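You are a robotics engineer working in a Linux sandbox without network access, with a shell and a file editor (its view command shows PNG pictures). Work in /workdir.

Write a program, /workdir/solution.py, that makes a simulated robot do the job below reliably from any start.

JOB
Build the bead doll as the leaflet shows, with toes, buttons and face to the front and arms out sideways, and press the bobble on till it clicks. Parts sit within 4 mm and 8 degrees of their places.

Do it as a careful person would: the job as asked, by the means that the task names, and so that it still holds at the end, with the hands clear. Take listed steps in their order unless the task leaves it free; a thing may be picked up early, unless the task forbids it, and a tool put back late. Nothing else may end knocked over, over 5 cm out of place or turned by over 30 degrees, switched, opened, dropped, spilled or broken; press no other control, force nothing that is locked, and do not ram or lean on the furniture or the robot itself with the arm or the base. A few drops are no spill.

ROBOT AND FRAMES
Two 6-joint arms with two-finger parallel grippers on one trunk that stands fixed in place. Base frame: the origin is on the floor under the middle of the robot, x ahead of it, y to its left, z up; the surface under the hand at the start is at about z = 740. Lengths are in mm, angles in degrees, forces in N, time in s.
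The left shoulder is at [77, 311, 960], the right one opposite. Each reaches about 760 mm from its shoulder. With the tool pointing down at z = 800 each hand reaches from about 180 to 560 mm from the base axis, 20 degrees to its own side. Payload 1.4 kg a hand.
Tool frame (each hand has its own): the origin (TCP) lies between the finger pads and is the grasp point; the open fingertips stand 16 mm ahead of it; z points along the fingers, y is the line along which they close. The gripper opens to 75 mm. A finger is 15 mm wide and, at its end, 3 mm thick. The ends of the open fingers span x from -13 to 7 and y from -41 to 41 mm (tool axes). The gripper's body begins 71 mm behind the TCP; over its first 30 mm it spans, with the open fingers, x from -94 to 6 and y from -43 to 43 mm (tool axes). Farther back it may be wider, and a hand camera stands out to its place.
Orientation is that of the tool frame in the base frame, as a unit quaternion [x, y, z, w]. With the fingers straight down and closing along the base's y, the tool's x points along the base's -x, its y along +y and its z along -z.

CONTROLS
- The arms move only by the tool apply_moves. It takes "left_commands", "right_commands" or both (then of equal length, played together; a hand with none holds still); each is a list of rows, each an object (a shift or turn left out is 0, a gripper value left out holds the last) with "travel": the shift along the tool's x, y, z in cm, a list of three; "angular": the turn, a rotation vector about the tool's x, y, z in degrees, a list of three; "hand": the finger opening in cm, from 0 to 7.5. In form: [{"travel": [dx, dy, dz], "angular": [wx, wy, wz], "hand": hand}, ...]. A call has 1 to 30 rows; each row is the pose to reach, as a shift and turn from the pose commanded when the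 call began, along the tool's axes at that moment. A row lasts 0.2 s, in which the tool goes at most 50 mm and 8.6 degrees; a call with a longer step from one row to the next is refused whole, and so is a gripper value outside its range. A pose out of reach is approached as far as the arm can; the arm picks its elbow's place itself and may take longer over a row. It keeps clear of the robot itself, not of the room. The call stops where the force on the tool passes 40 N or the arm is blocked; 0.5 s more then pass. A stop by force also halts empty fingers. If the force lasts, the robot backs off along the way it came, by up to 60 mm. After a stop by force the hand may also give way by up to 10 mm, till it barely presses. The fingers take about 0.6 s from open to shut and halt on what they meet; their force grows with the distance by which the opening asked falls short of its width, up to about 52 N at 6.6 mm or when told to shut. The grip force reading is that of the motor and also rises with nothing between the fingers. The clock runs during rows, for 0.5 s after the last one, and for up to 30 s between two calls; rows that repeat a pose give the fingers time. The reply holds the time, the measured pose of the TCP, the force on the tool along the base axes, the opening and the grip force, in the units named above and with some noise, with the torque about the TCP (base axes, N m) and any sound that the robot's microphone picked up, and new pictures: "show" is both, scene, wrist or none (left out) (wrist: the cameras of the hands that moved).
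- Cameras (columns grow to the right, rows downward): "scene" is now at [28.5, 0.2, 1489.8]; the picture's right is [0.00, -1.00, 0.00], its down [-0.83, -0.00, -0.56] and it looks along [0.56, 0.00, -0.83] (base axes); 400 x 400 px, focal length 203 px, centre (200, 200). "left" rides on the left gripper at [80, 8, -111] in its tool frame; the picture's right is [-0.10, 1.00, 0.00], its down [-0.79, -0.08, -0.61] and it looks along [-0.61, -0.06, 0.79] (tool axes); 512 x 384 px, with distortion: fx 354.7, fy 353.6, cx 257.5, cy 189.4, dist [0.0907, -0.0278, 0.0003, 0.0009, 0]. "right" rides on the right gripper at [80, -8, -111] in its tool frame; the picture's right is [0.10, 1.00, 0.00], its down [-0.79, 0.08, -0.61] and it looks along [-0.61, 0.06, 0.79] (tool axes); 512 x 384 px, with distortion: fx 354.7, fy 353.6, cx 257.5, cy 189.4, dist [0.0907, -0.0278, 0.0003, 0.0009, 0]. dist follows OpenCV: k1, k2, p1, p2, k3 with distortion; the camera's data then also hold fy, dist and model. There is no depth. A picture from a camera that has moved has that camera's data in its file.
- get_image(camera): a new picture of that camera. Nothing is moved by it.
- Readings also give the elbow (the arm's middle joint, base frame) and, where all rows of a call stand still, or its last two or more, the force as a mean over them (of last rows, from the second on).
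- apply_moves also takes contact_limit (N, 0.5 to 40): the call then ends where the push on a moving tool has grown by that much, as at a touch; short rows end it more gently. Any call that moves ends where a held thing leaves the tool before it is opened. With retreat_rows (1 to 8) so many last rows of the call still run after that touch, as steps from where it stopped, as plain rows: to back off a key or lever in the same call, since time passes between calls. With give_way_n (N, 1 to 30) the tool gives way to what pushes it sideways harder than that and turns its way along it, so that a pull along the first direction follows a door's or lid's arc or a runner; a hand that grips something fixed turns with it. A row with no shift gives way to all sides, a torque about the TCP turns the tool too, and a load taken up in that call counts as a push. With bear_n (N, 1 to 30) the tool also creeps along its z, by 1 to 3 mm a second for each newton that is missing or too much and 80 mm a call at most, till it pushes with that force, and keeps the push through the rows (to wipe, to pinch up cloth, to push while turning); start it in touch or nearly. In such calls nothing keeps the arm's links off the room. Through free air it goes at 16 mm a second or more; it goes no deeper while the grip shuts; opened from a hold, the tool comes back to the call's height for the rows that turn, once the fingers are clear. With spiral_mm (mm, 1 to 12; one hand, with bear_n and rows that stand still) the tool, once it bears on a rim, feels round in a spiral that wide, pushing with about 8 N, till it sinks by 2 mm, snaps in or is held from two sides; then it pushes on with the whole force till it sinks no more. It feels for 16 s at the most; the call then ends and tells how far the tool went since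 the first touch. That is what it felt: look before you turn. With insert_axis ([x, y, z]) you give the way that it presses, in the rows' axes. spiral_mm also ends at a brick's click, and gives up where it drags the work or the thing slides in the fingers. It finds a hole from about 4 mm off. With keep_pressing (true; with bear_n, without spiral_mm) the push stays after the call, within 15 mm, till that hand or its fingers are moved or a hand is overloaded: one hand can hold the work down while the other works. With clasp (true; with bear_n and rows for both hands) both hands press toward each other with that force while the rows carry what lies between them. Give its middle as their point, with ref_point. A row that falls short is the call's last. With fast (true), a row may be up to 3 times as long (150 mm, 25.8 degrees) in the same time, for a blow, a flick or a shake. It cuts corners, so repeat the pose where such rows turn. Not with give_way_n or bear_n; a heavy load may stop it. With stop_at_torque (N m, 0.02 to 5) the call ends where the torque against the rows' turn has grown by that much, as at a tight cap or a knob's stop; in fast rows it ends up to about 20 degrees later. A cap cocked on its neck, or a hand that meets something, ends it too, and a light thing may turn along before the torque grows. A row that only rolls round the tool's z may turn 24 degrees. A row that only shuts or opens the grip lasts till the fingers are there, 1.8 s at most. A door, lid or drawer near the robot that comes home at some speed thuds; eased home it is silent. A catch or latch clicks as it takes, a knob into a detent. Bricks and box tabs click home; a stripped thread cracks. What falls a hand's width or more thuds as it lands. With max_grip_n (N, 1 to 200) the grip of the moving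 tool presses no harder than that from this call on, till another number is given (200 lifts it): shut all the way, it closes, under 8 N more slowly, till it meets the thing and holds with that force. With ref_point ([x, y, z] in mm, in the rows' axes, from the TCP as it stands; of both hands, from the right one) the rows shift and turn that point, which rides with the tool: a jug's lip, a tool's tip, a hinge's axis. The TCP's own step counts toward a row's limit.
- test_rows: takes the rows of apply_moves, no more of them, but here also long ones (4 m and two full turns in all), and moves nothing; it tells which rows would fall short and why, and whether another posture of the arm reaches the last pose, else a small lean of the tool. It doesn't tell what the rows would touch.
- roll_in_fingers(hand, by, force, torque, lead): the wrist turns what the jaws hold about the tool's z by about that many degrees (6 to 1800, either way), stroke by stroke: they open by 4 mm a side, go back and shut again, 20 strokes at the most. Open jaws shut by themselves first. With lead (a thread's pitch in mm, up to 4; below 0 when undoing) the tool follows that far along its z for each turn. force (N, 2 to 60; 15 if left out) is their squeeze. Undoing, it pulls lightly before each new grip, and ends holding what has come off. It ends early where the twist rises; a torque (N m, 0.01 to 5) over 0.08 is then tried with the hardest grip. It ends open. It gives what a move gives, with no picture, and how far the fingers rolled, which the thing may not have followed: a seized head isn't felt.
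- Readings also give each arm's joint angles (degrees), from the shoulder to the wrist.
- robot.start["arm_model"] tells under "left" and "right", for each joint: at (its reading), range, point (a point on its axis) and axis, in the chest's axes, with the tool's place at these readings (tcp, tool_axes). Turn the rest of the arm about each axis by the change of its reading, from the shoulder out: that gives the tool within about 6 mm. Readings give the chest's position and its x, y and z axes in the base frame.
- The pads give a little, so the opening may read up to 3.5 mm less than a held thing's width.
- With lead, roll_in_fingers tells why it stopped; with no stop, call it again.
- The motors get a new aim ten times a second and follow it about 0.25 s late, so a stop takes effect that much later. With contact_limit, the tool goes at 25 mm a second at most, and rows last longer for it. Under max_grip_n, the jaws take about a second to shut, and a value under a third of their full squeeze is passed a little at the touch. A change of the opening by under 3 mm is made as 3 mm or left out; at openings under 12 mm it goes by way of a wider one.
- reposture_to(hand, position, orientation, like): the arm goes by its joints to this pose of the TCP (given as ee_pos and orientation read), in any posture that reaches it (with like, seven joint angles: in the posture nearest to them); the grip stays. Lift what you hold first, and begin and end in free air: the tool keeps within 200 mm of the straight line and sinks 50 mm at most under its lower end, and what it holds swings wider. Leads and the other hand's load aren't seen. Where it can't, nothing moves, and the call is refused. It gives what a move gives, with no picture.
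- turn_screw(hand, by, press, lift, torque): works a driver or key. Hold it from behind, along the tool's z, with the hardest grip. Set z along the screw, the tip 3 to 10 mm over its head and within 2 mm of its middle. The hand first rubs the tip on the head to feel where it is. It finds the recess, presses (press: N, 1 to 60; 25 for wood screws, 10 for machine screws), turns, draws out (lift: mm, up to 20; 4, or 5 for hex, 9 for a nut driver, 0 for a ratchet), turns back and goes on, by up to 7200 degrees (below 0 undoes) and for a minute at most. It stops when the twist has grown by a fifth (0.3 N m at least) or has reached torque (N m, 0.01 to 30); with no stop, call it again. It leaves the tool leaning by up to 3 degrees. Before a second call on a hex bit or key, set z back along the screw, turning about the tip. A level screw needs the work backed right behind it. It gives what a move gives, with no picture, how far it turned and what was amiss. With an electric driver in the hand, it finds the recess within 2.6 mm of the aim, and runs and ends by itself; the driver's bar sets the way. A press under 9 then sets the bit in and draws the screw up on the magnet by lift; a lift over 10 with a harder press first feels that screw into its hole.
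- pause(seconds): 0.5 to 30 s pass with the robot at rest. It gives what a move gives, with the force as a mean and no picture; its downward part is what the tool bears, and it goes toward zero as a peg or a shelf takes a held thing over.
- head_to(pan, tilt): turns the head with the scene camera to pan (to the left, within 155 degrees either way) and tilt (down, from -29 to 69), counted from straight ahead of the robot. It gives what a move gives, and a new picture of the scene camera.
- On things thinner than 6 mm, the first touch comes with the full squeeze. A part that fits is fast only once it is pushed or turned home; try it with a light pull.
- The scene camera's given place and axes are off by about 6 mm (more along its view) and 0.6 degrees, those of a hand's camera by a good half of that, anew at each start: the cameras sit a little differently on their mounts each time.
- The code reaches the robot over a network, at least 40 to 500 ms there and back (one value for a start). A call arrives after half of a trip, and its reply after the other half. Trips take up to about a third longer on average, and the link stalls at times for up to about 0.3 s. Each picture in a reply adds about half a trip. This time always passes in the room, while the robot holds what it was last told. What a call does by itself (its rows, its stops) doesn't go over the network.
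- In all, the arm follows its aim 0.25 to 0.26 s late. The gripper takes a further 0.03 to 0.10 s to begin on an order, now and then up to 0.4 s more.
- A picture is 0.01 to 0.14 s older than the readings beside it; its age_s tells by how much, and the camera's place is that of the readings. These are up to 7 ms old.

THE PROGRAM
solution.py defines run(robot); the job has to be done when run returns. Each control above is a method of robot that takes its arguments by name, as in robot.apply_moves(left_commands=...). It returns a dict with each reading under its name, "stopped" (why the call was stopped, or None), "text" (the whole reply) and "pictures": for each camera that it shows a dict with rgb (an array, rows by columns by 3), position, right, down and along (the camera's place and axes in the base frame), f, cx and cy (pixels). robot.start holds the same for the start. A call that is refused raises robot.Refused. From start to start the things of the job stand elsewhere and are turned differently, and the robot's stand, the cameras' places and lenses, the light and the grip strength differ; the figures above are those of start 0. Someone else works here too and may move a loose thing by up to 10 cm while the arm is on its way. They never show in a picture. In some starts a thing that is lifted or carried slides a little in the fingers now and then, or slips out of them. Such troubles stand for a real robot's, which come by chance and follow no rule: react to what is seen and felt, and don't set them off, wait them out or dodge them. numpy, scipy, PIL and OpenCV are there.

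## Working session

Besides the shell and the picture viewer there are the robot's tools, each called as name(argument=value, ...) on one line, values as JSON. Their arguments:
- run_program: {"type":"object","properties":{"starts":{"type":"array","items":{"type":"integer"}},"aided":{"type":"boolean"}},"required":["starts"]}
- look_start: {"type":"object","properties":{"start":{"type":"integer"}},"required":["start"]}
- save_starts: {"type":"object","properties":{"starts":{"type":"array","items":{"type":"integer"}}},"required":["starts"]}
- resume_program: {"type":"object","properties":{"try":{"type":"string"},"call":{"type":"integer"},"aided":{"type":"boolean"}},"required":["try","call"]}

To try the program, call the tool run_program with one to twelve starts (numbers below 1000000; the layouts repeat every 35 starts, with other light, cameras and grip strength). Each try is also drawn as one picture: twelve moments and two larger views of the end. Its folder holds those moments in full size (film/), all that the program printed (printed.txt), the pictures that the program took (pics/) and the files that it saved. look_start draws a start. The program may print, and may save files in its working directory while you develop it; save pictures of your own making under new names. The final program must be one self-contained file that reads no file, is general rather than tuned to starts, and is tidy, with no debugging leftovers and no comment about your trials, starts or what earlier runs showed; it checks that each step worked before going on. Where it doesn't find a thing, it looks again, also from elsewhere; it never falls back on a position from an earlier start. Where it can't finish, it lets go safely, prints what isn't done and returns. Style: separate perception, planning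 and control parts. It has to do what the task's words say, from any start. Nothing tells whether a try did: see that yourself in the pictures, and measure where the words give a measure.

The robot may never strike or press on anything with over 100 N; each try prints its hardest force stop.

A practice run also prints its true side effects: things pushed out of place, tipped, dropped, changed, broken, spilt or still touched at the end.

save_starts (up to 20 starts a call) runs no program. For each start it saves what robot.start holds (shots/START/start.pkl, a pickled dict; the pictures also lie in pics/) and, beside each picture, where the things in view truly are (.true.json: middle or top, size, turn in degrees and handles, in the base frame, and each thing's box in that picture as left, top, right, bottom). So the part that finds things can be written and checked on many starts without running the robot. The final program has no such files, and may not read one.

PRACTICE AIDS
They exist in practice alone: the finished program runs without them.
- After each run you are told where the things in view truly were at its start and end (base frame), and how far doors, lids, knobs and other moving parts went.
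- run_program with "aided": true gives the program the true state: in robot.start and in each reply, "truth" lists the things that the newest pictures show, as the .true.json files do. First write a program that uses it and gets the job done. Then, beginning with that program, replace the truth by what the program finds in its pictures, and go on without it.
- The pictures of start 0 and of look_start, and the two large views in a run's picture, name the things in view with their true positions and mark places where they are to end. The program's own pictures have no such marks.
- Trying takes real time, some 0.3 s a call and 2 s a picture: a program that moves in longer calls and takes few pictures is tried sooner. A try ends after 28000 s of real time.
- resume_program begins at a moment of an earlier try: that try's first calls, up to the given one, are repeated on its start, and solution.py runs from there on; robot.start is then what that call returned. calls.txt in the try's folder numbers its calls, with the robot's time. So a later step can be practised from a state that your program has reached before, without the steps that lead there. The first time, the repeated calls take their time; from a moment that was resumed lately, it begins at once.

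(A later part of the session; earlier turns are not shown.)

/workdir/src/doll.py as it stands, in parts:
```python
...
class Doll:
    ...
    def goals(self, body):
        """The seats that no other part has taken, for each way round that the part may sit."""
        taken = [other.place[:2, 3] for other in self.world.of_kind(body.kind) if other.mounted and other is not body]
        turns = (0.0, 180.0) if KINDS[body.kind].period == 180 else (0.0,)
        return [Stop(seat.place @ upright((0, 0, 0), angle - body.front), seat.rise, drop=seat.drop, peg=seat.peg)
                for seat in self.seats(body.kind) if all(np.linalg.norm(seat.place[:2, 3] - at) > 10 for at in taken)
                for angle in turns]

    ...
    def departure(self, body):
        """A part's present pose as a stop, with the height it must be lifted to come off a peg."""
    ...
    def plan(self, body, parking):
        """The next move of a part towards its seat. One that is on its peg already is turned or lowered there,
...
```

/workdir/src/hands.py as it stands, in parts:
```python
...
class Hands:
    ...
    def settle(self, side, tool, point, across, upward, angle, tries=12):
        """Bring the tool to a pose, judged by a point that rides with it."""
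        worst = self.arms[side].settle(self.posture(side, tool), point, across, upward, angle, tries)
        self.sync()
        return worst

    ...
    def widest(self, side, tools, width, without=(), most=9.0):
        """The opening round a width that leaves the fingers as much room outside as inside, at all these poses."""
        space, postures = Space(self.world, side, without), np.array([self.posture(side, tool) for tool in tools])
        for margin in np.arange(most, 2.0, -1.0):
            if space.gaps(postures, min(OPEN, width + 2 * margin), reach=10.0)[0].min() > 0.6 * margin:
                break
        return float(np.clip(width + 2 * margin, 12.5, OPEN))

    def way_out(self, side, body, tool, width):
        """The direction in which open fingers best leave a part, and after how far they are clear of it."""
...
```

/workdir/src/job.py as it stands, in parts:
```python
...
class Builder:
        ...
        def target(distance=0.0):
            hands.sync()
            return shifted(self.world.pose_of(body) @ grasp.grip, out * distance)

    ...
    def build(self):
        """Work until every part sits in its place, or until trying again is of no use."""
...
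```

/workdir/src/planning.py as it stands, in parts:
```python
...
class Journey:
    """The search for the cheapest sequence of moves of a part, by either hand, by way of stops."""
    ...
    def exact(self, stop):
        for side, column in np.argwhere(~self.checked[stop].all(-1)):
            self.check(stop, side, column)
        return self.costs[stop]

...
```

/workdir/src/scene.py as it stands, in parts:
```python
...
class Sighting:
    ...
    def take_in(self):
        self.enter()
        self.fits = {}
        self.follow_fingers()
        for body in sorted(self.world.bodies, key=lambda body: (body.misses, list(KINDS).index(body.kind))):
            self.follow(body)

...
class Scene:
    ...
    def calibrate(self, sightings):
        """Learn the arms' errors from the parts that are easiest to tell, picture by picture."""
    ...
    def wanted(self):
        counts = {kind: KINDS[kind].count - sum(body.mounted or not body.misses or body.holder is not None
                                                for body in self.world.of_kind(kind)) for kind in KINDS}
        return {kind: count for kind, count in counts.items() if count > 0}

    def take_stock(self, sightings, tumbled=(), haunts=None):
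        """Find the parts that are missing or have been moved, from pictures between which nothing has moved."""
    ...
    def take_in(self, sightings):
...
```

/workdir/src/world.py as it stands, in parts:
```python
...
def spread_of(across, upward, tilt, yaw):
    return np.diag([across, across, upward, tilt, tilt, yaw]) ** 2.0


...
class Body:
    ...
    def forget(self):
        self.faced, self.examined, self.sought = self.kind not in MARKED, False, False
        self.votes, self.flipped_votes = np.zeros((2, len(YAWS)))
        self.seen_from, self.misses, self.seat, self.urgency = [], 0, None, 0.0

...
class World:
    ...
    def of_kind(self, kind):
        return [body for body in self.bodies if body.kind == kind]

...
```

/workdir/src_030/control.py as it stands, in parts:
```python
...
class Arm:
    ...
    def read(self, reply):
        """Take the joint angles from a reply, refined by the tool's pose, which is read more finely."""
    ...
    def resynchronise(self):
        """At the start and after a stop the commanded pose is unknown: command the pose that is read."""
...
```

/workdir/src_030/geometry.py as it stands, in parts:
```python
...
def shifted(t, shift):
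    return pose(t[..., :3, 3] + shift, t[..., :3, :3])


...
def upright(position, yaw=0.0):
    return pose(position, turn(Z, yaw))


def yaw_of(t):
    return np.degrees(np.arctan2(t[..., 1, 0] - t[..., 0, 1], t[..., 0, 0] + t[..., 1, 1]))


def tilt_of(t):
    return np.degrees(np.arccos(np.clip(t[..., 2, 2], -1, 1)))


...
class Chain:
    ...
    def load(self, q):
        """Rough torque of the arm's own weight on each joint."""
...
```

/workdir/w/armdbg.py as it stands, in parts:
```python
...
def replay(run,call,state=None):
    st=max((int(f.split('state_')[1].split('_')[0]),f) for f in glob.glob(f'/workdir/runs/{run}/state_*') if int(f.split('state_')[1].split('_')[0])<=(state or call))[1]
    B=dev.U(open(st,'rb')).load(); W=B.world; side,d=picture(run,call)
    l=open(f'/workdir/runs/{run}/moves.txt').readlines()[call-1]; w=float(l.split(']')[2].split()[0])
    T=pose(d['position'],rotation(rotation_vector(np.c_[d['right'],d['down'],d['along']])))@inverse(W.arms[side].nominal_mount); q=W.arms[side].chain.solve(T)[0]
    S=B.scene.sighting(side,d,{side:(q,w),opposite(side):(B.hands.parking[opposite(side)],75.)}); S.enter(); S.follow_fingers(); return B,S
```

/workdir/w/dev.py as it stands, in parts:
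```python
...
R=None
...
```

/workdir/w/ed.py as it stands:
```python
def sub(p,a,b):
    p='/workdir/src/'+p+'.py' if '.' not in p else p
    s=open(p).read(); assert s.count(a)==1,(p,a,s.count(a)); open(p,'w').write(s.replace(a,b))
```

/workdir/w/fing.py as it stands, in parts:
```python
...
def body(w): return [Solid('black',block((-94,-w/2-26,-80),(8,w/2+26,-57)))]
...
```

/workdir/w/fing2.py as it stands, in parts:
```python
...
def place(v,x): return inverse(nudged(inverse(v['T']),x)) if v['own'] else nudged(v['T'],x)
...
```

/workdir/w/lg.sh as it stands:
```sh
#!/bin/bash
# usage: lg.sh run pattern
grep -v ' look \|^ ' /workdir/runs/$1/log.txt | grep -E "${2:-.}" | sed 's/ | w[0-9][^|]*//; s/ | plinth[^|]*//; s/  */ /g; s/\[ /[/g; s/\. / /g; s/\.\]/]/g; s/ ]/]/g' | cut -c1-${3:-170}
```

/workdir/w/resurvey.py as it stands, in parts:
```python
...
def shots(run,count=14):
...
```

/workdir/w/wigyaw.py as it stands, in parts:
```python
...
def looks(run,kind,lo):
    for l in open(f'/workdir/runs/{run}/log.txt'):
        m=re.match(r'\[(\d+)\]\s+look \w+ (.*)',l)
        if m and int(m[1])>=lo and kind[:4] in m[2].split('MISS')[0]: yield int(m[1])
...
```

```bash
cd /workdir; export OMP_NUM_THREADS=1 OPENBLAS_NUM_THREADS=1; w/lg.sh 030_start0 "head|trouble|search" 150 | head -40; ls runs/030_start0/*.pkl | tail -8; cat > w/flip.py <<'E'
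from resurvey import *
for run in sys.argv[1:]:
    Hd,S=shots(run); sc=Hd.scene; sc.calibrate(S); sc.take_stock(S)
    b=sc.world.of_kind('head')
    print(run,sc.wanted(),[(round(x.votes.max(),1),round(x.flipped_votes.max(),1),x.faced,x.fallen) for x in b],[(x.faced,round(yaw_of(x.place))) for x in sc.world.of_kind('wig')],flush=True)
E
cd w; (python flip.py 030_start0 030_start14 030_start16 030_start17 & python flip.py 030_start24 030_start31 030_start33 030_start6; wait)
```

```text
[763] ===== head cpu 147 wall 1407 pics 180 mem 267
[763] plan head est [450.2 136.5 740.1] y136.1 t0.0 | true [450 138 740] y136 t0 | left w38 h-74p30>h0p30 cost 8.4 drop 0.0 to [365 10 740]
[784] before closing head est [450.2 136.5 740.1] y136.2 t0.1 | true [450 138 740] y136 t0
[786] closed head est [450.1 136.8 740.1] y137.6 t0.6 | true [450 138 740] y136 t0
[786] plan head est [450.1 136.8 740.1] y137.6 t0.6 | true [450 138 740] y136 t0| left w38 h-74p29>h-2p30 cost 7.9 drop 0.0 to [365 10 740]
[790] lifted head est [449.4 138.5 774.9] y137.9 t1.1 | true [449 139 774] y137 t1
[790] plan head est [449.4 138.5 774.9] y137.9 t1.1 | true [449 139 774] y137 t1| left w38 h-74p30>h-2p29 cost 7.9 drop 0.0 to [365 10 740]
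[792] trouble the left arm was stopped: stopped in row 5 (left hand): the held thing left the tool; the commanded pose is now the measured one
[792] trouble the head has slipped out of the fingers
[792] search {'head': 1} [array([442.4, 117.4, 755.9])]
[814] found head est [564.1 100.5 756.2] y153.4 t84.3 unfaced | true [565.0, 86.0, 758.0] y-172 t95
[823] plan head est [564 100.6 756.2] y155.2 t84.1 unfaced | true [565.0, 86.0, 758.0] y-172 t95 | left w38 h94p-6>h-121p-14 cost 13.2 drop 0.0 to [35
[842] before closing head est [563.8 100.6 756.3] y156.5 t84.3 unfaced | true [565.0, 86.0, 758.0] y-172 t95
[844] closed head est [564.1 100.2 756.3] y157.5 t83.9 unfaced | true [566.0, 86.0, 758.0] y-172 t95
[844] plan head est [564.1 100.2 756.3] y157.5 t83.9 unfaced | true [566.0, 86.0, 758.0] y-172 t95| left w38 h95p-5>h57p-13 cost 17.9 drop 0.0 to [373
[849] lifted head est [563.2 101 789.8] y157.6 t84.3 unfaced | true [565.0, 87.0, 791.0] y-172 t95
[849] plan head est [563.2 101 789.8] y157.6 t84.3 unfaced | true [565.0, 87.0, 791.0] y-172 t95| left w38 h95p-5>h57p-13 cost 17.9 drop 0.0 to [373.2
[852] hover head est [373.5 114.2 788.5] y120.3 t76.1 unfaced | true [366.0, 101.0, 792.0] y153 t102
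[862] lowered head est [372.4 112.6 757.2] y118.8 t76.8 unfaced | true [367.0, 100.0, 762.0] y153 t103
[869] released head est [372.9 113.7 755.1] y117.9 t75.9 unfaced | true [365.0, 101.0, 758.0] y154 t104
[880] plan head est [373.3 114 753.9] y118.7 t75.9 unfaced | true [365.0, 101.0, 758.0] y154 t104 | left w38 h-117p-25>h-100p50 cost 9.0 drop 0.0 to [
[896] before closing head est [373.3 113.8 753.8] y118.1 t75.6 unfaced | true [365.0, 101.0, 758.0] y154 t104
[898] closed head est [373.6 113.3 752.8] y118.0 t72.1 unfaced | true [366.0, 101.0, 758.0] y154 t104
[898] plan head est [373.6 113.3 752.8] y118.0 t72.1 unfaced | true [366.0, 101.0, 758.0] y154 t104| left w38 h-118p-25>h-100p46 cost 8.0 drop 0.0 to 
[902] lifted head est [373.6 113.5 787] y117.6 t71.8 unfaced | true [365.0, 102.0, 793.0] y153 t104
[902] plan head est [373.6 113.5 787] y117.6 t71.8 unfaced | true [365.0, 102.0, 793.0] y153 t104| left w38 h-118p-25>h-100p46 cost 8.0 drop 0.0 to [3
[904] hover head est [366.6 -109.7 775] y120.6 t0.1 unfaced | true [367.0, -109.0, 791.0] y172 t175
[911] lowered head est [365 -109.1 740.2] y120.2 t0.1 unfaced | true [366.0, -108.0, 758.0] y171 t175
[918] released head est [363.9 -109.9 740] y120.4 t0.0 unfaced | true [366.0, -108.0, 758.0] y171 t175
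[928] plan head est [364.7 -109.2 740.1] y121.5 t0.0 unfaced | true [366.0, -108.0, 758.0] y171 t175 | right w38 h121p45>h-6p45 cost 3.6 drop 0.0 to [
[941] before closing head est [364.7 -109.2 740.1] y121.2 t0.0 unfaced | true [366.0, -108.0, 758.0] y171 t175
[943] closed head est [364.5 -109 740.3] y120.7 t0.4 unfaced | true [365.0, -109.0, 757.0] y170 t180
[943] plan head est [364.5 -109 740.3] y120.7 t0.4 unfaced | true [365.0, -109.0, 757.0] y170 t180| right w38 h121p45>h91p45 cost 8.0 drop 0.0 to [365
[947] lifted head est [363.4 -109.6 773.5] y120.2 t1.2 unfaced | true [364.0, -109.0, 790.0] y170 t179
[947] plan head est [363.4 -109.6 773.5] y120.2 t1.2 unfaced | true [364.0, -109.0, 790.0] y170 t179| right w38 h121p45>h91p44 cost 7.9 drop 0.0 to [3
[949] hover head est [363.9 -110.8 773.5] y90.2 t0.3 unfaced | true [364.0, -111.0, 790.0] y140 t178
[956] lowered head est [365.1 -110.2 741.2] y90.8 t0.7 unfaced | true [365.0, -110.0, 759.0] y141 t178
[965] released head est [366 -111.8 740] y90.0 t0.0 unfaced | true [365.0, -110.0, 759.0] y141 t178
[974] plan head est [366 -112 740] y89.6 t0.0 unfaced | true [365.0, -110.0, 759.0] y141 t178 | left w38 h-40p40>h-36p40 cost 1.3 drop 0.0 to [507.9 1
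[989] before closing head est [366.1 -112 740.1] y89.3 t0.0 unfaced | true [365.0, -110.0, 759.0] y141 t178
runs/030_start0/state_34_shoe.pkl
runs/030_start0/state_362_flounce.pkl
runs/030_start0/state_419_sash.pkl
runs/030_start0/state_473_bodice.pkl
runs/030_start0/state_575_arm.pkl
runs/030_start0/state_640_arm.pkl
runs/030_start0/state_700_ruff.pkl
runs/030_start0/state_763_head.pkl
030_start24 {} [(np.float64(0.1), np.float64(0.1), False, False)] [(True, 36)]
030_start0 {} [(np.float64(0.1), np.float64(0.0), False, False)] [(True, -118)]
030_start31 {} [(np.float64(2.1), np.float64(-0.1), False, False)] [(True, 171)]
030_start14 {} [(np.float64(-0.0), np.float64(-0.0), False, False)] [(True, 174)]
030_start33 {} [(np.float64(1.9), np.float64(-0.4), True, False)] [(True, -92)]
030_start16 {} [(np.float64(0.5), np.float64(0.0), False, False)] [(True, 163)]
030_start6 {} [(np.float64(0.1), np.float64(-0.0), False, False)] [(True, -82)]
030_start17 {} [(np.float64(4.9), np.float64(-0.2), True, False)] [(True, -65)]
```

```bash
cd /workdir/w; export OMP_NUM_THREADS=1 OPENBLAS_NUM_THREADS=1; cat > flip2.py <<'E'
from armdbg import *
import re
run='030_start0'
def looks(lo,hi):
    return [int(m[1]) for l in open(f'/workdir/runs/{run}/log.txt') for m in [re.match(r'\[(\d+)\]\s+look',l)] if m and lo<=int(m[1])<=hi]
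for lo,hi,P in ((918,940,upright((365,-109,740),120)),(965,988,upright((365,-110,740),90))):
    votes=None
    for c in looks(lo,hi):
        B,S=replay(run,c,763); W=B.world; b=W.of_kind('head')[0]; b.forget()
        W.put(b,P,spread_of(3,.2,.2,.1))
        if votes is not None: b.votes,b.flipped_votes=votes
        B.scene.take_in([S])
        print(c,b in S.fits,round(b.votes.max(),1),round(b.flipped_votes.max(),1),b.faced,b.fallen,round(yaw_of(b.place)),round(tilt_of(b.place)))
        votes=b.votes,b.flipped_votes
        if b.fallen:
            m=B.doll.plan(b,B.hands.parking); print(m and (m.cost,hp(b.place@m.grasp.grip),hp(m.place@m.grasp.grip),tilt_of(m.place),bool(m.taker))); break
for c in (1015,1018,1045,1094):
    B,S=replay('030_start14',c,1045); W=B.world; b=W.of_kind('wig')[0]; B.scene.take_in([S]); print(c,b in S.fits,yaw_of(b.place))
E
python flip2.py
```

```text
918 True 0.0 0.2 False False 120 0
922 True 5.0 0.4 True True -161 180
(np.float64(7.141627113073167), 'h-58p30', 'h-67p102', np.float64(103.20729353522881), True)
965 True 3.4 0.2 True True -87 180
(np.float64(7.143862780401962), 'h-8p30', 'h163p26', np.float64(94.73125769429126), True)
1015 False -103.66707329545284
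1018 False -103.65881338078411
1045 True -116.2647738214755
1094 True -103.67708283466375
```

```bash
cd /workdir; cat > solution.py <<'E'
import sys; sys.path.insert(0,'/workdir/w')
import dev
def run(robot): dev.run(robot, dict(state='/workdir/runs/030_start16/state_791_ruff.pkl', stop='head'))
E
sed -n 789,793p runs/030_start16/calls.txt | cut -c1-200
```

```text
789 1793.8 s apply_moves
790 1795.6 s apply_moves
791 1796.8 s apply_moves
792 1800.8 s apply_moves
793 1804.5 s apply_moves
```

resume_program(try="030_start16", call=791, aided=true)

```text
start 16: the program ran to its end; ended at 1910 s after 51 calls; force stops 0; side effects: none; picture: runs/031_start16/film.png
truly, at the start (base frame, mm): doll plinth middle [413.0, 126.0, 783.0], turned -54.0 degrees; doll shoe middle [431.0, 17.0, 747.0], turned -99.0 degrees; striped doll stocking middle [305.0, 195.0, 758.0], turned 84.0 degrees; doll shoe middle [428.0, -147.0, 747.0], turned -145.0 degrees; doll skirt middle [412.0, 297.0, 827.0], turned 62.0 degrees; doll flounce middle [356.0, -98.0, 747.0], turned 0.0 degrees; doll bodice middle [487.0, -94.0, 758.0], turned 81.0 degrees; doll arm middle [566.0, 119.0, 780.0], turned -52.0 degrees; doll arm middle [525.0, 172.0, 780.0], turned 127.0 degrees; doll head middle [301.0, 119.0, 756.0], turned -54.0 degrees; doll wig middle [384.0, 421.0, 757.0], turned 162.0 degrees; doll hat middle [565.0, -3.0, 748.0], turned -45.0 degrees; hat bobble middle [297.0, -52.0, 749.0], turned 83.0 degrees; arm rest middle [546.0, 146.0, 773.0], turned -53.0 degrees; pink kit box lid flap middle [313.0, 475.0, 741.0], turned to 0.0 degrees (shut 90.0, open 0.0); bead doll leaflet middle [679.0, 319.0, 873.0], turned -54.0 degrees
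truly, at the end (base frame, mm): doll plinth middle [413.0, 126.0, 783.0], turned -54.0 degrees; doll shoe middle [414.0, 108.0, 763.0], turned -55.0 degrees; doll skirt middle [413.0, 126.0, 894.0], turned 127.0 degrees; doll flounce middle [413.0, 126.0, 854.0], turned -30.0 degrees; doll bodice middle [413.0, 125.0, 889.0], turned -55.0 degrees; doll arm middle [433.0, 98.0, 879.0], turned -52.0 degrees; doll arm middle [394.0, 153.0, 879.0], turned 123.0 degrees; doll ruff middle [413.0, 125.0, 911.0], turned 131.0 degrees; doll head middle [301.0, 119.0, 756.0], turned -54.0 degrees; doll wig middle [384.0, 421.0, 757.0], turned 162.0 degrees; doll hat middle [565.0, -3.0, 748.0], turned -45.0 degrees; arm rest middle [544.0, 146.0, 773.0], turned -53.0 degrees; bead doll leaflet middle [679.0, 319.0, 873.0], turned -54.0 degrees; pink kit box lid flap middle [313.0, 475.0, 741.0], turned to 0.0 degrees (shut 90.0, open 0.0)
truly, parts that move: pink kit box lid flap turns from 90 (shut) to 0 (open) degrees: 0 at the start, 0 to 0 on the way, 0 at the end; pink kit box lid turns from 90 (shut) to 0 (open) degrees: 0 at the start, 0 to 0 on the way, 0 at the end; pink kit box right back ear turns from 90 (shut) to 0 (open) degrees: 0 at the start, 0 to 0 on the way, 0 at the end; pink kit box back wall turns from 90 (shut) to 0 (open) degrees: -0 at the start, -0 to -0 on the way, -0 at the end
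```

```bash
cd /workdir; cut -c1-200 runs/031_start16/log.txt
```

```text
[791] plan ruff est [178.2 213.9 740.1] y-0.0 t0.1 | left w41 h-0p-20>h96p-20 cost 4.2 drop 0.0 to [412.7 122.3 907.1]
[794]    look left  
[797]    look left  
[801]    look left  
[801] before closing ruff est [178.2 213.9 740.1] y-0.0 t0.1
[803]    look left  
[803] closed ruff est [178.3 213.7 740.1] y0.0 t0.1 | w41.3 inhand [-2.9 -0.  18.2]
[803] plan ruff est [178.3 213.7 740.1] y0.0 t0.1 | w41.3 inhand [-2.9 -0.  18.2] | left w41 h-0p-21>h95p-21 cost 1.6 drop 0.0 to [412.7 122.3 907.1]
[811]    look left ruff.41 
[811] lifted ruff est [188.2 213.9 775.8] y0.4 t0.9 | true [190. 216. 775.] y38 t0 | w41.3 inhand [-0.2 -0.1 18.6]
[811] plan ruff est [188.2 213.9 775.8] y0.4 t0.9 | true [190. 216. 775.] y38 t0 | w41.3 inhand [-0.2 -0.1 18.6] | left w41 h-1p-20>h95p-21 cost 1.5 drop 0.0 to [412.7 122.3 907.1]
[813]    look left skir.42 wig.82 bodi.61 plin.92 flou.91 ruff.66 head.67 rest.81 arm.90 
[813] hover ruff est [ 408.9  124.3 1003.6] y95.6 t1.6 | true [ 410.  126. 1003.] y133 t0 | plinth est [412.7 122.8] y-54.3 true [413.0, 126.0] y-54 t0 | w41.3 inhand [-0.  -0.1 18.4]
[817]    look right skir.84 bodi.91 ruff.70 arm.76 
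[821]    look left hat.49 bodi.79 plin.93 flou.88 ruff.74 head.73 rest.85 arm.87 
[822]    look right skir.89 bodi.92 ruff.77 arm.76 
[823] aligned ruff est [412.  122.9 984.9] y94.3 t0.3 | true [414. 126. 986.] y132 t1 | plinth est [412.6 122.8] y-54.3 true [413.0, 126.0] y-54 t0 | w41.3 inhand [ 0.1 -0.1 18.3]
[828]    look right skir.78 bodi.91 ruff.76 
[828] entered ruff est [412.6 123.5 973. ] y93.8 t0.0 | true [413. 126. 972.] y131 t1 | w41.3 inhand [ 0.1 -0.1 18.6] [ 0.3 -0.6 -9.2]
[837]    look left skir.68 plin.91 flou.94 shoe.80 ruff.59 head.71 rest.81 arm.79 arm.81 
[837] lowered ruff est [412.2 122.8 910.5] y93.9 t0.8 | true [413. 125. 909.] y131 t2 | plinth est [412.6 122.8] y-54.3 true [413.0, 126.0] y-54 t0 | w41.3 inhand [-0.  -0.1 18.5]
[842]    look left skir.65 hat.90 plin.85 flou.88 ruff.73 head.67 rest.82 arm.83 arm.85 
[842] released ruff est [412.2 123.1 907.7] y93.4 t0.1 | true [413. 125. 907.] y131 t0 | plinth est [412.5 122.8] y-54.4 true [413.0, 126.0] y-54 t0
[842] ===== head cpu 9 wall 120 pics 12 mem 128
[842] END cpu 9 wall 120 pics 12
```

```bash
cd /workdir; head -14 runs/031_start16/moves.txt | cut -c1-120; sed -n 792,794p runs/030_start16/moves.txt | cut -c1-120; for n in 800 812 829 843 855 867 879 ; do sed -n ${n}p runs/030_start16/moves.txt | cut -c1-110; done
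```

```text
792 apply_moves left 3 {} [396.8, 138.8, 928.2] [-0.2, -0.1, -1.1] 47.3 0.1 None {}
793 apply_moves left 13 {} [182.6, 218.0, 784.8] [0.7, 0.0, 0.0] 47.3 0.0 None {}
794 apply_moves left 1 {'show': 'wrist'} [182.6, 217.9, 784.7] [-0.4, -0.4, 0.1] 47.3 0.1 None {}
795 apply_moves left 6 {} [183.6, 217.1, 775.4] [-0.3, 0.3, 0.7] 47.3 0.0 None {}
796 apply_moves left 6 {} [182.4, 216.6, 766.9] [-0.5, -0.3, 0.1] 47.3 0.1 None {}
797 apply_moves left 1 {'show': 'wrist'} [182.5, 216.6, 767.0] [0.5, -1.4, 0.0] 47.3 0.0 None {}
798 apply_moves left 6 {} [184.0, 215.6, 757.0] [-0.6, -0.5, 0.5] 47.3 0.1 None {}
799 apply_moves left 3 {} [183.1, 216.4, 758.0] [-0.5, 0.1, 0.5] 47.3 0.1 None {}
800 apply_moves left 3 {} [182.0, 216.8, 757.1] [-0.6, 0.9, 0.4] 47.3 0.1 None {}
801 apply_moves left 1 {'show': 'wrist'} [182.0, 216.8, 757.1] [-0.9, 0.2, -0.1] 47.3 0.0 None {}
802 apply_moves left 3 {'max_grip_n': 30.0} [182.1, 216.7, 757.1] [-0.7, 0.1, 0.0] 41.3 29.0 None {}
803 apply_moves left 1 {'show': 'wrist'} [182.2, 216.7, 757.1] [-0.7, 0.6, 0.5] 41.3 29.6 None {}
804 apply_moves left 5 {} [181.5, 217.2, 765.4] [0.3, -0.8, 0.6] 41.3 29.3 None {}
805 apply_moves left 4 {} [186.4, 216.8, 766.2] [-0.4, 0.6, -0.2] 41.3 29.4 None {}
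792 apply_moves left 3 {} [397.0, 138.5, 928.2] [0.0, 0.6, -0.1] 47.3 0.1 None {'left_mean force': [-0.16, 0.24, -0.48],
793 apply_moves left 13 {} [182.9, 218.4, 784.6] [-0.3, 0.8, 0.1] 47.3 0.0 None {"left joints allow a turn about the too
794 apply_moves left 1 {'show': 'wrist'} [182.8, 218.2, 784.5] [-0.1, 0.5, 0.3] 47.3 0.0 None {'left_mean force': [-0.35
800 apply_moves left 3 {'max_grip_n': 30.0} [181.8, 216.5, 760.8] [0.6, 0.1, 0.7] 0.0 46.0 None {'left_mean fo
812 apply_moves left 3 {'max_grip_n': 30.0} [181.5, 216.8, 758.2] [0.3, 0.4, -1.0] 0.0 45.7 None {'left_mean f
829 apply_moves left 3 {'max_grip_n': 30.0} [182.6, 216.9, 756.9] [0.4, 0.2, -0.6] 0.0 45.6 None {'left_mean f
843 apply_moves left 3 {'max_grip_n': 30.0} [182.4, 216.5, 757.2] [0.3, -0.7, 0.5] 0.0 0.0 None {'left_mean fo
855 apply_moves left 3 {'max_grip_n': 30.0} [182.8, 216.6, 757.8] [-0.1, 1.5, 0.2] 0.0 0.3 None {'left_mean fo
867 apply_moves left 3 {'max_grip_n': 30.0} [181.9, 216.9, 758.1] [-0.3, 0.0, -0.5] 0.0 1.1 None {'left_mean f
879 apply_moves left 3 {'max_grip_n': 30.0} [182.6, 216.9, 757.8] [-0.6, 0.0, -0.2] 0.0 1.6 None {'left_mean f
```

```bash
cd /workdir; python - <<'E'
import sys; sys.path.insert(0,'/workdir/w')
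from ed import sub
sub('job','''        lower = 0 if any(seen) or body.holder or body.mounted else 2.5 * (body.empty_grips % 4)
        hands.settle(side, shifted(target(), -lower * Z), PAD, 0.8, 0.8, 1.2, tries=4 if lower else 12)
''','''        if any(seen) or body.holder or body.mounted:
            hands.settle(side, target(), PAD, 0.8, 0.8, 1.2)
        else:  # The camera cannot see the part: rather touch the table than ride up on the part.
            hands.settle(side, shifted(target(), -2.0 * (1 + body.empty_grips % 3) * Z), PAD, 0.8, 1.2, 1.2, tries=5)
''')
E
cat > solution.py <<'E'
import sys; sys.path.insert(0,'/workdir/w')
import dev
def do(B):
    for arm in B.arms.values(): arm.read(dev.R.start); arm.resynchronise()
    b=B.world.of_kind('ruff')[0]; b.examined,b.seen_from,b.empty_grips=False,[],1
    dev.R.n=803
    B.build()
def run(robot): dev.run(robot, dict(state='/workdir/runs/030_start16/state_791_ruff.pkl', stop='head', do=do))
E
```

```text
(no output)
```

resume_program(try="030_start16", call=803, aided=true)

```text
start 16: the program ran to its end; ended at 1882 s after 19 calls; force stops 0; side effects: none; picture: runs/032_start16/film.png
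truly, at the start (base frame, mm): doll plinth middle [413.0, 126.0, 783.0], turned -54.0 degrees; doll shoe middle [431.0, 17.0, 747.0], turned -99.0 degrees; striped doll stocking middle [305.0, 195.0, 758.0], turned 84.0 degrees; doll shoe middle [428.0, -147.0, 747.0], turned -145.0 degrees; doll skirt middle [412.0, 297.0, 827.0], turned 62.0 degrees; doll flounce middle [356.0, -98.0, 747.0], turned 0.0 degrees; doll bodice middle [487.0, -94.0, 758.0], turned 81.0 degrees; doll arm middle [566.0, 119.0, 780.0], turned -52.0 degrees; doll arm middle [525.0, 172.0, 780.0], turned 127.0 degrees; doll head middle [301.0, 119.0, 756.0], turned -54.0 degrees; doll wig middle [384.0, 421.0, 757.0], turned 162.0 degrees; doll hat middle [565.0, -3.0, 748.0], turned -45.0 degrees; hat bobble middle [297.0, -52.0, 749.0], turned 83.0 degrees; arm rest middle [546.0, 146.0, 773.0], turned -53.0 degrees; pink kit box lid flap middle [313.0, 475.0, 741.0], turned to 0.0 degrees (shut 90.0, open 0.0); bead doll leaflet middle [679.0, 319.0, 873.0], turned -54.0 degrees
truly, at the end (base frame, mm): doll plinth middle [413.0, 126.0, 783.0], turned -54.0 degrees; doll shoe middle [414.0, 108.0, 763.0], turned -55.0 degrees; striped doll stocking middle [404.0, 138.0, 789.0], turned -49.0 degrees; doll shoe middle [396.0, 132.0, 763.0], turned -52.0 degrees; doll skirt middle [413.0, 126.0, 894.0], turned 127.0 degrees; doll flounce middle [413.0, 126.0, 854.0], turned -30.0 degrees; doll bodice middle [413.0, 125.0, 889.0], turned -55.0 degrees; doll ruff middle [157.0, 214.0, 744.0], turned 9.0 degrees; doll head middle [301.0, 119.0, 756.0], turned -54.0 degrees; doll hat middle [565.0, -3.0, 748.0], turned -45.0 degrees; pink kit box lid flap middle [313.0, 475.0, 741.0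], turned to 0.0 degrees (shut 90.0, open 0.0); pink kit box right lid wing middle [189.0, 493.0, 741.0], turned to 0.0 degrees (shut 90.0, open 0.0); pink kit box lid middle [260.0, 548.0, 741.0], turned to 0.0 degrees (shut 90.0, open 0.0); arm rest middle [544.0, 146.0, 773.0], turned -53.0 degrees; pink kit box left lid wing middle [335.0, 599.0, 741.0], turned to 0.0 degrees (shut 90.0, open 0.0); bead doll leaflet middle [679.0, 319.0, 873.0], turned -54.0 degrees
truly, parts that move: pink kit box lid flap turns from 90 (shut) to 0 (open) degrees: 0 at the start, 0 to 0 on the way, 0 at the end; pink kit box right lid wing turns from 90 (shut) to 0 (open) degrees: 0 at the start, 0 to 0 on the way, 0 at the end; pink kit box lid turns from 90 (shut) to 0 (open) degrees: 0 at the start, 0 to 0 on the way, 0 at the end; pink kit box left lid wing turns from 90 (shut) to 0 (open) degrees: 0 at the start, 0 to 0 on the way, 0 at the end; pink kit box right side turns from 90 (shut) to 0 (open) degrees: -0 at the start, -0 to -0 on the way, -0 at the end; pink kit box right back ear turns from 90 (shut) to 0 (open) degrees: 0 at the start, 0 to 0 on the way, 0 at the end
Giving up: no way was found to move the ruff.
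```

```bash
cd /workdir; cut -c1-200 runs/032_start16/log.txt | head -70
```

```text
[808]    look right  
[810]    look right  MISS ruff
[812]    look right  MISS ruff
[814]    look right  MISS ruff
[814] search  {'ruff': 1} [array([178.2, 213.9, 743.5])]
[816]    look right  MISS ruff
[820]    look left skir.81 plin.65 shoe.58 shoe.63 head.61 MISS ruff
[820] found ruff est [157.2 211.2 740. ] y0.0 t0.0 | true [157. 214. 740.] y9 t0
[820] plan ruff est [157.2 211.2 740. ] y0.0 t0.0 | true [157. 214. 740.] y9 t0 None
[820] trouble  no way was found to move the ruff
[820] plan ruff est [157.2 211.2 740. ] y0.0 t0.0 | true [157. 214. 740.] y9 t0 None
[820] trouble  no way was found to move the ruff
[820] plan ruff est [157.2 211.2 740. ] y0.0 t0.0 | true [157. 214. 740.] y9 t0 None
[820] trouble  no way was found to move the ruff
[820] plan ruff est [157.2 211.2 740. ] y0.0 t0.0 | true [157. 214. 740.] y9 t0 None
[820] trouble  no way was found to move the ruff
[820] plan ruff est [157.2 211.2 740. ] y0.0 t0.0 | true [157. 214. 740.] y9 t0 None
[820] trouble  no way was found to move the ruff
[820] plan ruff est [157.2 211.2 740. ] y0.0 t0.0 | true [157. 214. 740.] y9 t0 None
[820] trouble  no way was found to move the ruff
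[820] plan ruff est [157.2 211.2 740. ] y0.0 t0.0 | true [157. 214. 740.] y9 t0 None
[820] trouble  no way was found to move the ruff
[820] plan ruff est [157.2 211.2 740. ] y0.0 t0.0 | true [157. 214. 740.] y9 t0 None
[820] trouble  no way was found to move the ruff
[820] plan ruff est [157.2 211.2 740. ] y0.0 t0.0 | true [157. 214. 740.] y9 t0 None
[820] trouble  no way was found to move the ruff
[820] plan ruff est [157.2 211.2 740. ] y0.0 t0.0 | true [157. 214. 740.] y9 t0 None
[820] trouble  no way was found to move the ruff
[820] plan ruff est [157.2 211.2 740. ] y0.0 t0.0 | true [157. 214. 740.] y9 t0 None
[820] trouble  no way was found to move the ruff
[820] plan ruff est [157.2 211.2 740. ] y0.0 t0.0 | true [157. 214. 740.] y9 t0 None
[820] trouble  no way was found to move the ruff
[820] plan ruff est [157.2 211.2 740. ] y0.0 t0.0 | true [157. 214. 740.] y9 t0 None
[820] trouble  no way was found to move the ruff
[820] END cpu 31 wall 61 pics 6
```

```bash
cd /workdir; export OMP_NUM_THREADS=1 OPENBLAS_NUM_THREADS=1; python - <<'E'
import sys; sys.path.insert(0,'/workdir/w')
from ed import sub
sub('planning','''        stand = np.hypot(np.maximum(x - 159, 0), np.maximum(z - 856, 0))
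        stand = np.minimum(stand, np.maximum(x - 50, np.abs(y) - 130)) - radii
''','''        plate = np.hypot(np.maximum(x - 159, 0), np.maximum(np.abs(z - 826) - 30, 0))
        under = np.hypot(np.maximum(x - 115, 0), np.maximum(z - 826, 0))
        stand = np.minimum(np.minimum(plate, under), np.maximum(x - 50, np.abs(y) - 130)) - radii
''')
E
cat > w/t1.py <<'E'
from armdbg import *
B=dev.U(open('/workdir/runs/032_start16/none_820.pkl','rb')).load(); W=B.world; b=W.of_kind('ruff')[0]
for x in (178,170,165,160,157,150,145):
    b.place[0,3]=x
    J=Journey(W,b,B.doll.departure(b),B.doll.goals(b),B.hands.parking); pre=np.isfinite(J.costs[J.start]).sum(); c=J.exact(J.start)
    m=B.doll.plan(b,B.hands.parking)
    print(x,pre,np.isfinite(c).sum(),m and (round(m.cost,1),m.grasp.side,hp(b.place@m.grasp.grip)))
    if m:
        T=b.place@m.grasp.grip; out,clear=B.hands.way_out(m.grasp.side,b,T,41); print('   ',out,clear,B.hands.widest(m.grasp.side,[T,shifted(T,out*clear/2)],41,[b]))
E
cd w; python t1.py
```

```text
178 318 13 (np.float64(2.7), 'left', 'h0p-20')
    [0. 0. 1.] 5.0 59.0
170 322 6 (np.float64(4.0), 'left', 'h0p-30')
    [0. 0. 1.] 5.0 53.0
165 315 4 (np.float64(4.5), 'left', 'h0p-30')
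    [0. 0. 1.] 5.0 57.0
160 314 1 (np.float64(5.7), 'left', 'h0p-30')
    [ 0.5 -0.   0.9] 5.0 49.0
157 312 0 None
150 329 0 None
145 330 0 None
```

```bash
cd /workdir; export OMP_NUM_THREADS=1 OPENBLAS_NUM_THREADS=1; cd w; (python fake.py 16 & python fake.py 14; wait); cd ..; cat > solution.py <<'E'
import sys; sys.path.insert(0,'/workdir/w')
import dev
def run(robot): dev.run(robot, {})
E
```

```text
16 t104 looks 233 skir:Ll bodi:R* arm:L=Rl(8) arm:Rl arm:L wig:L* []
14 t116 looks 243 skir:Ll bodi:L* arm:R=Ll(8) arm:Ll arm:R wig:L* wig:R* []
```

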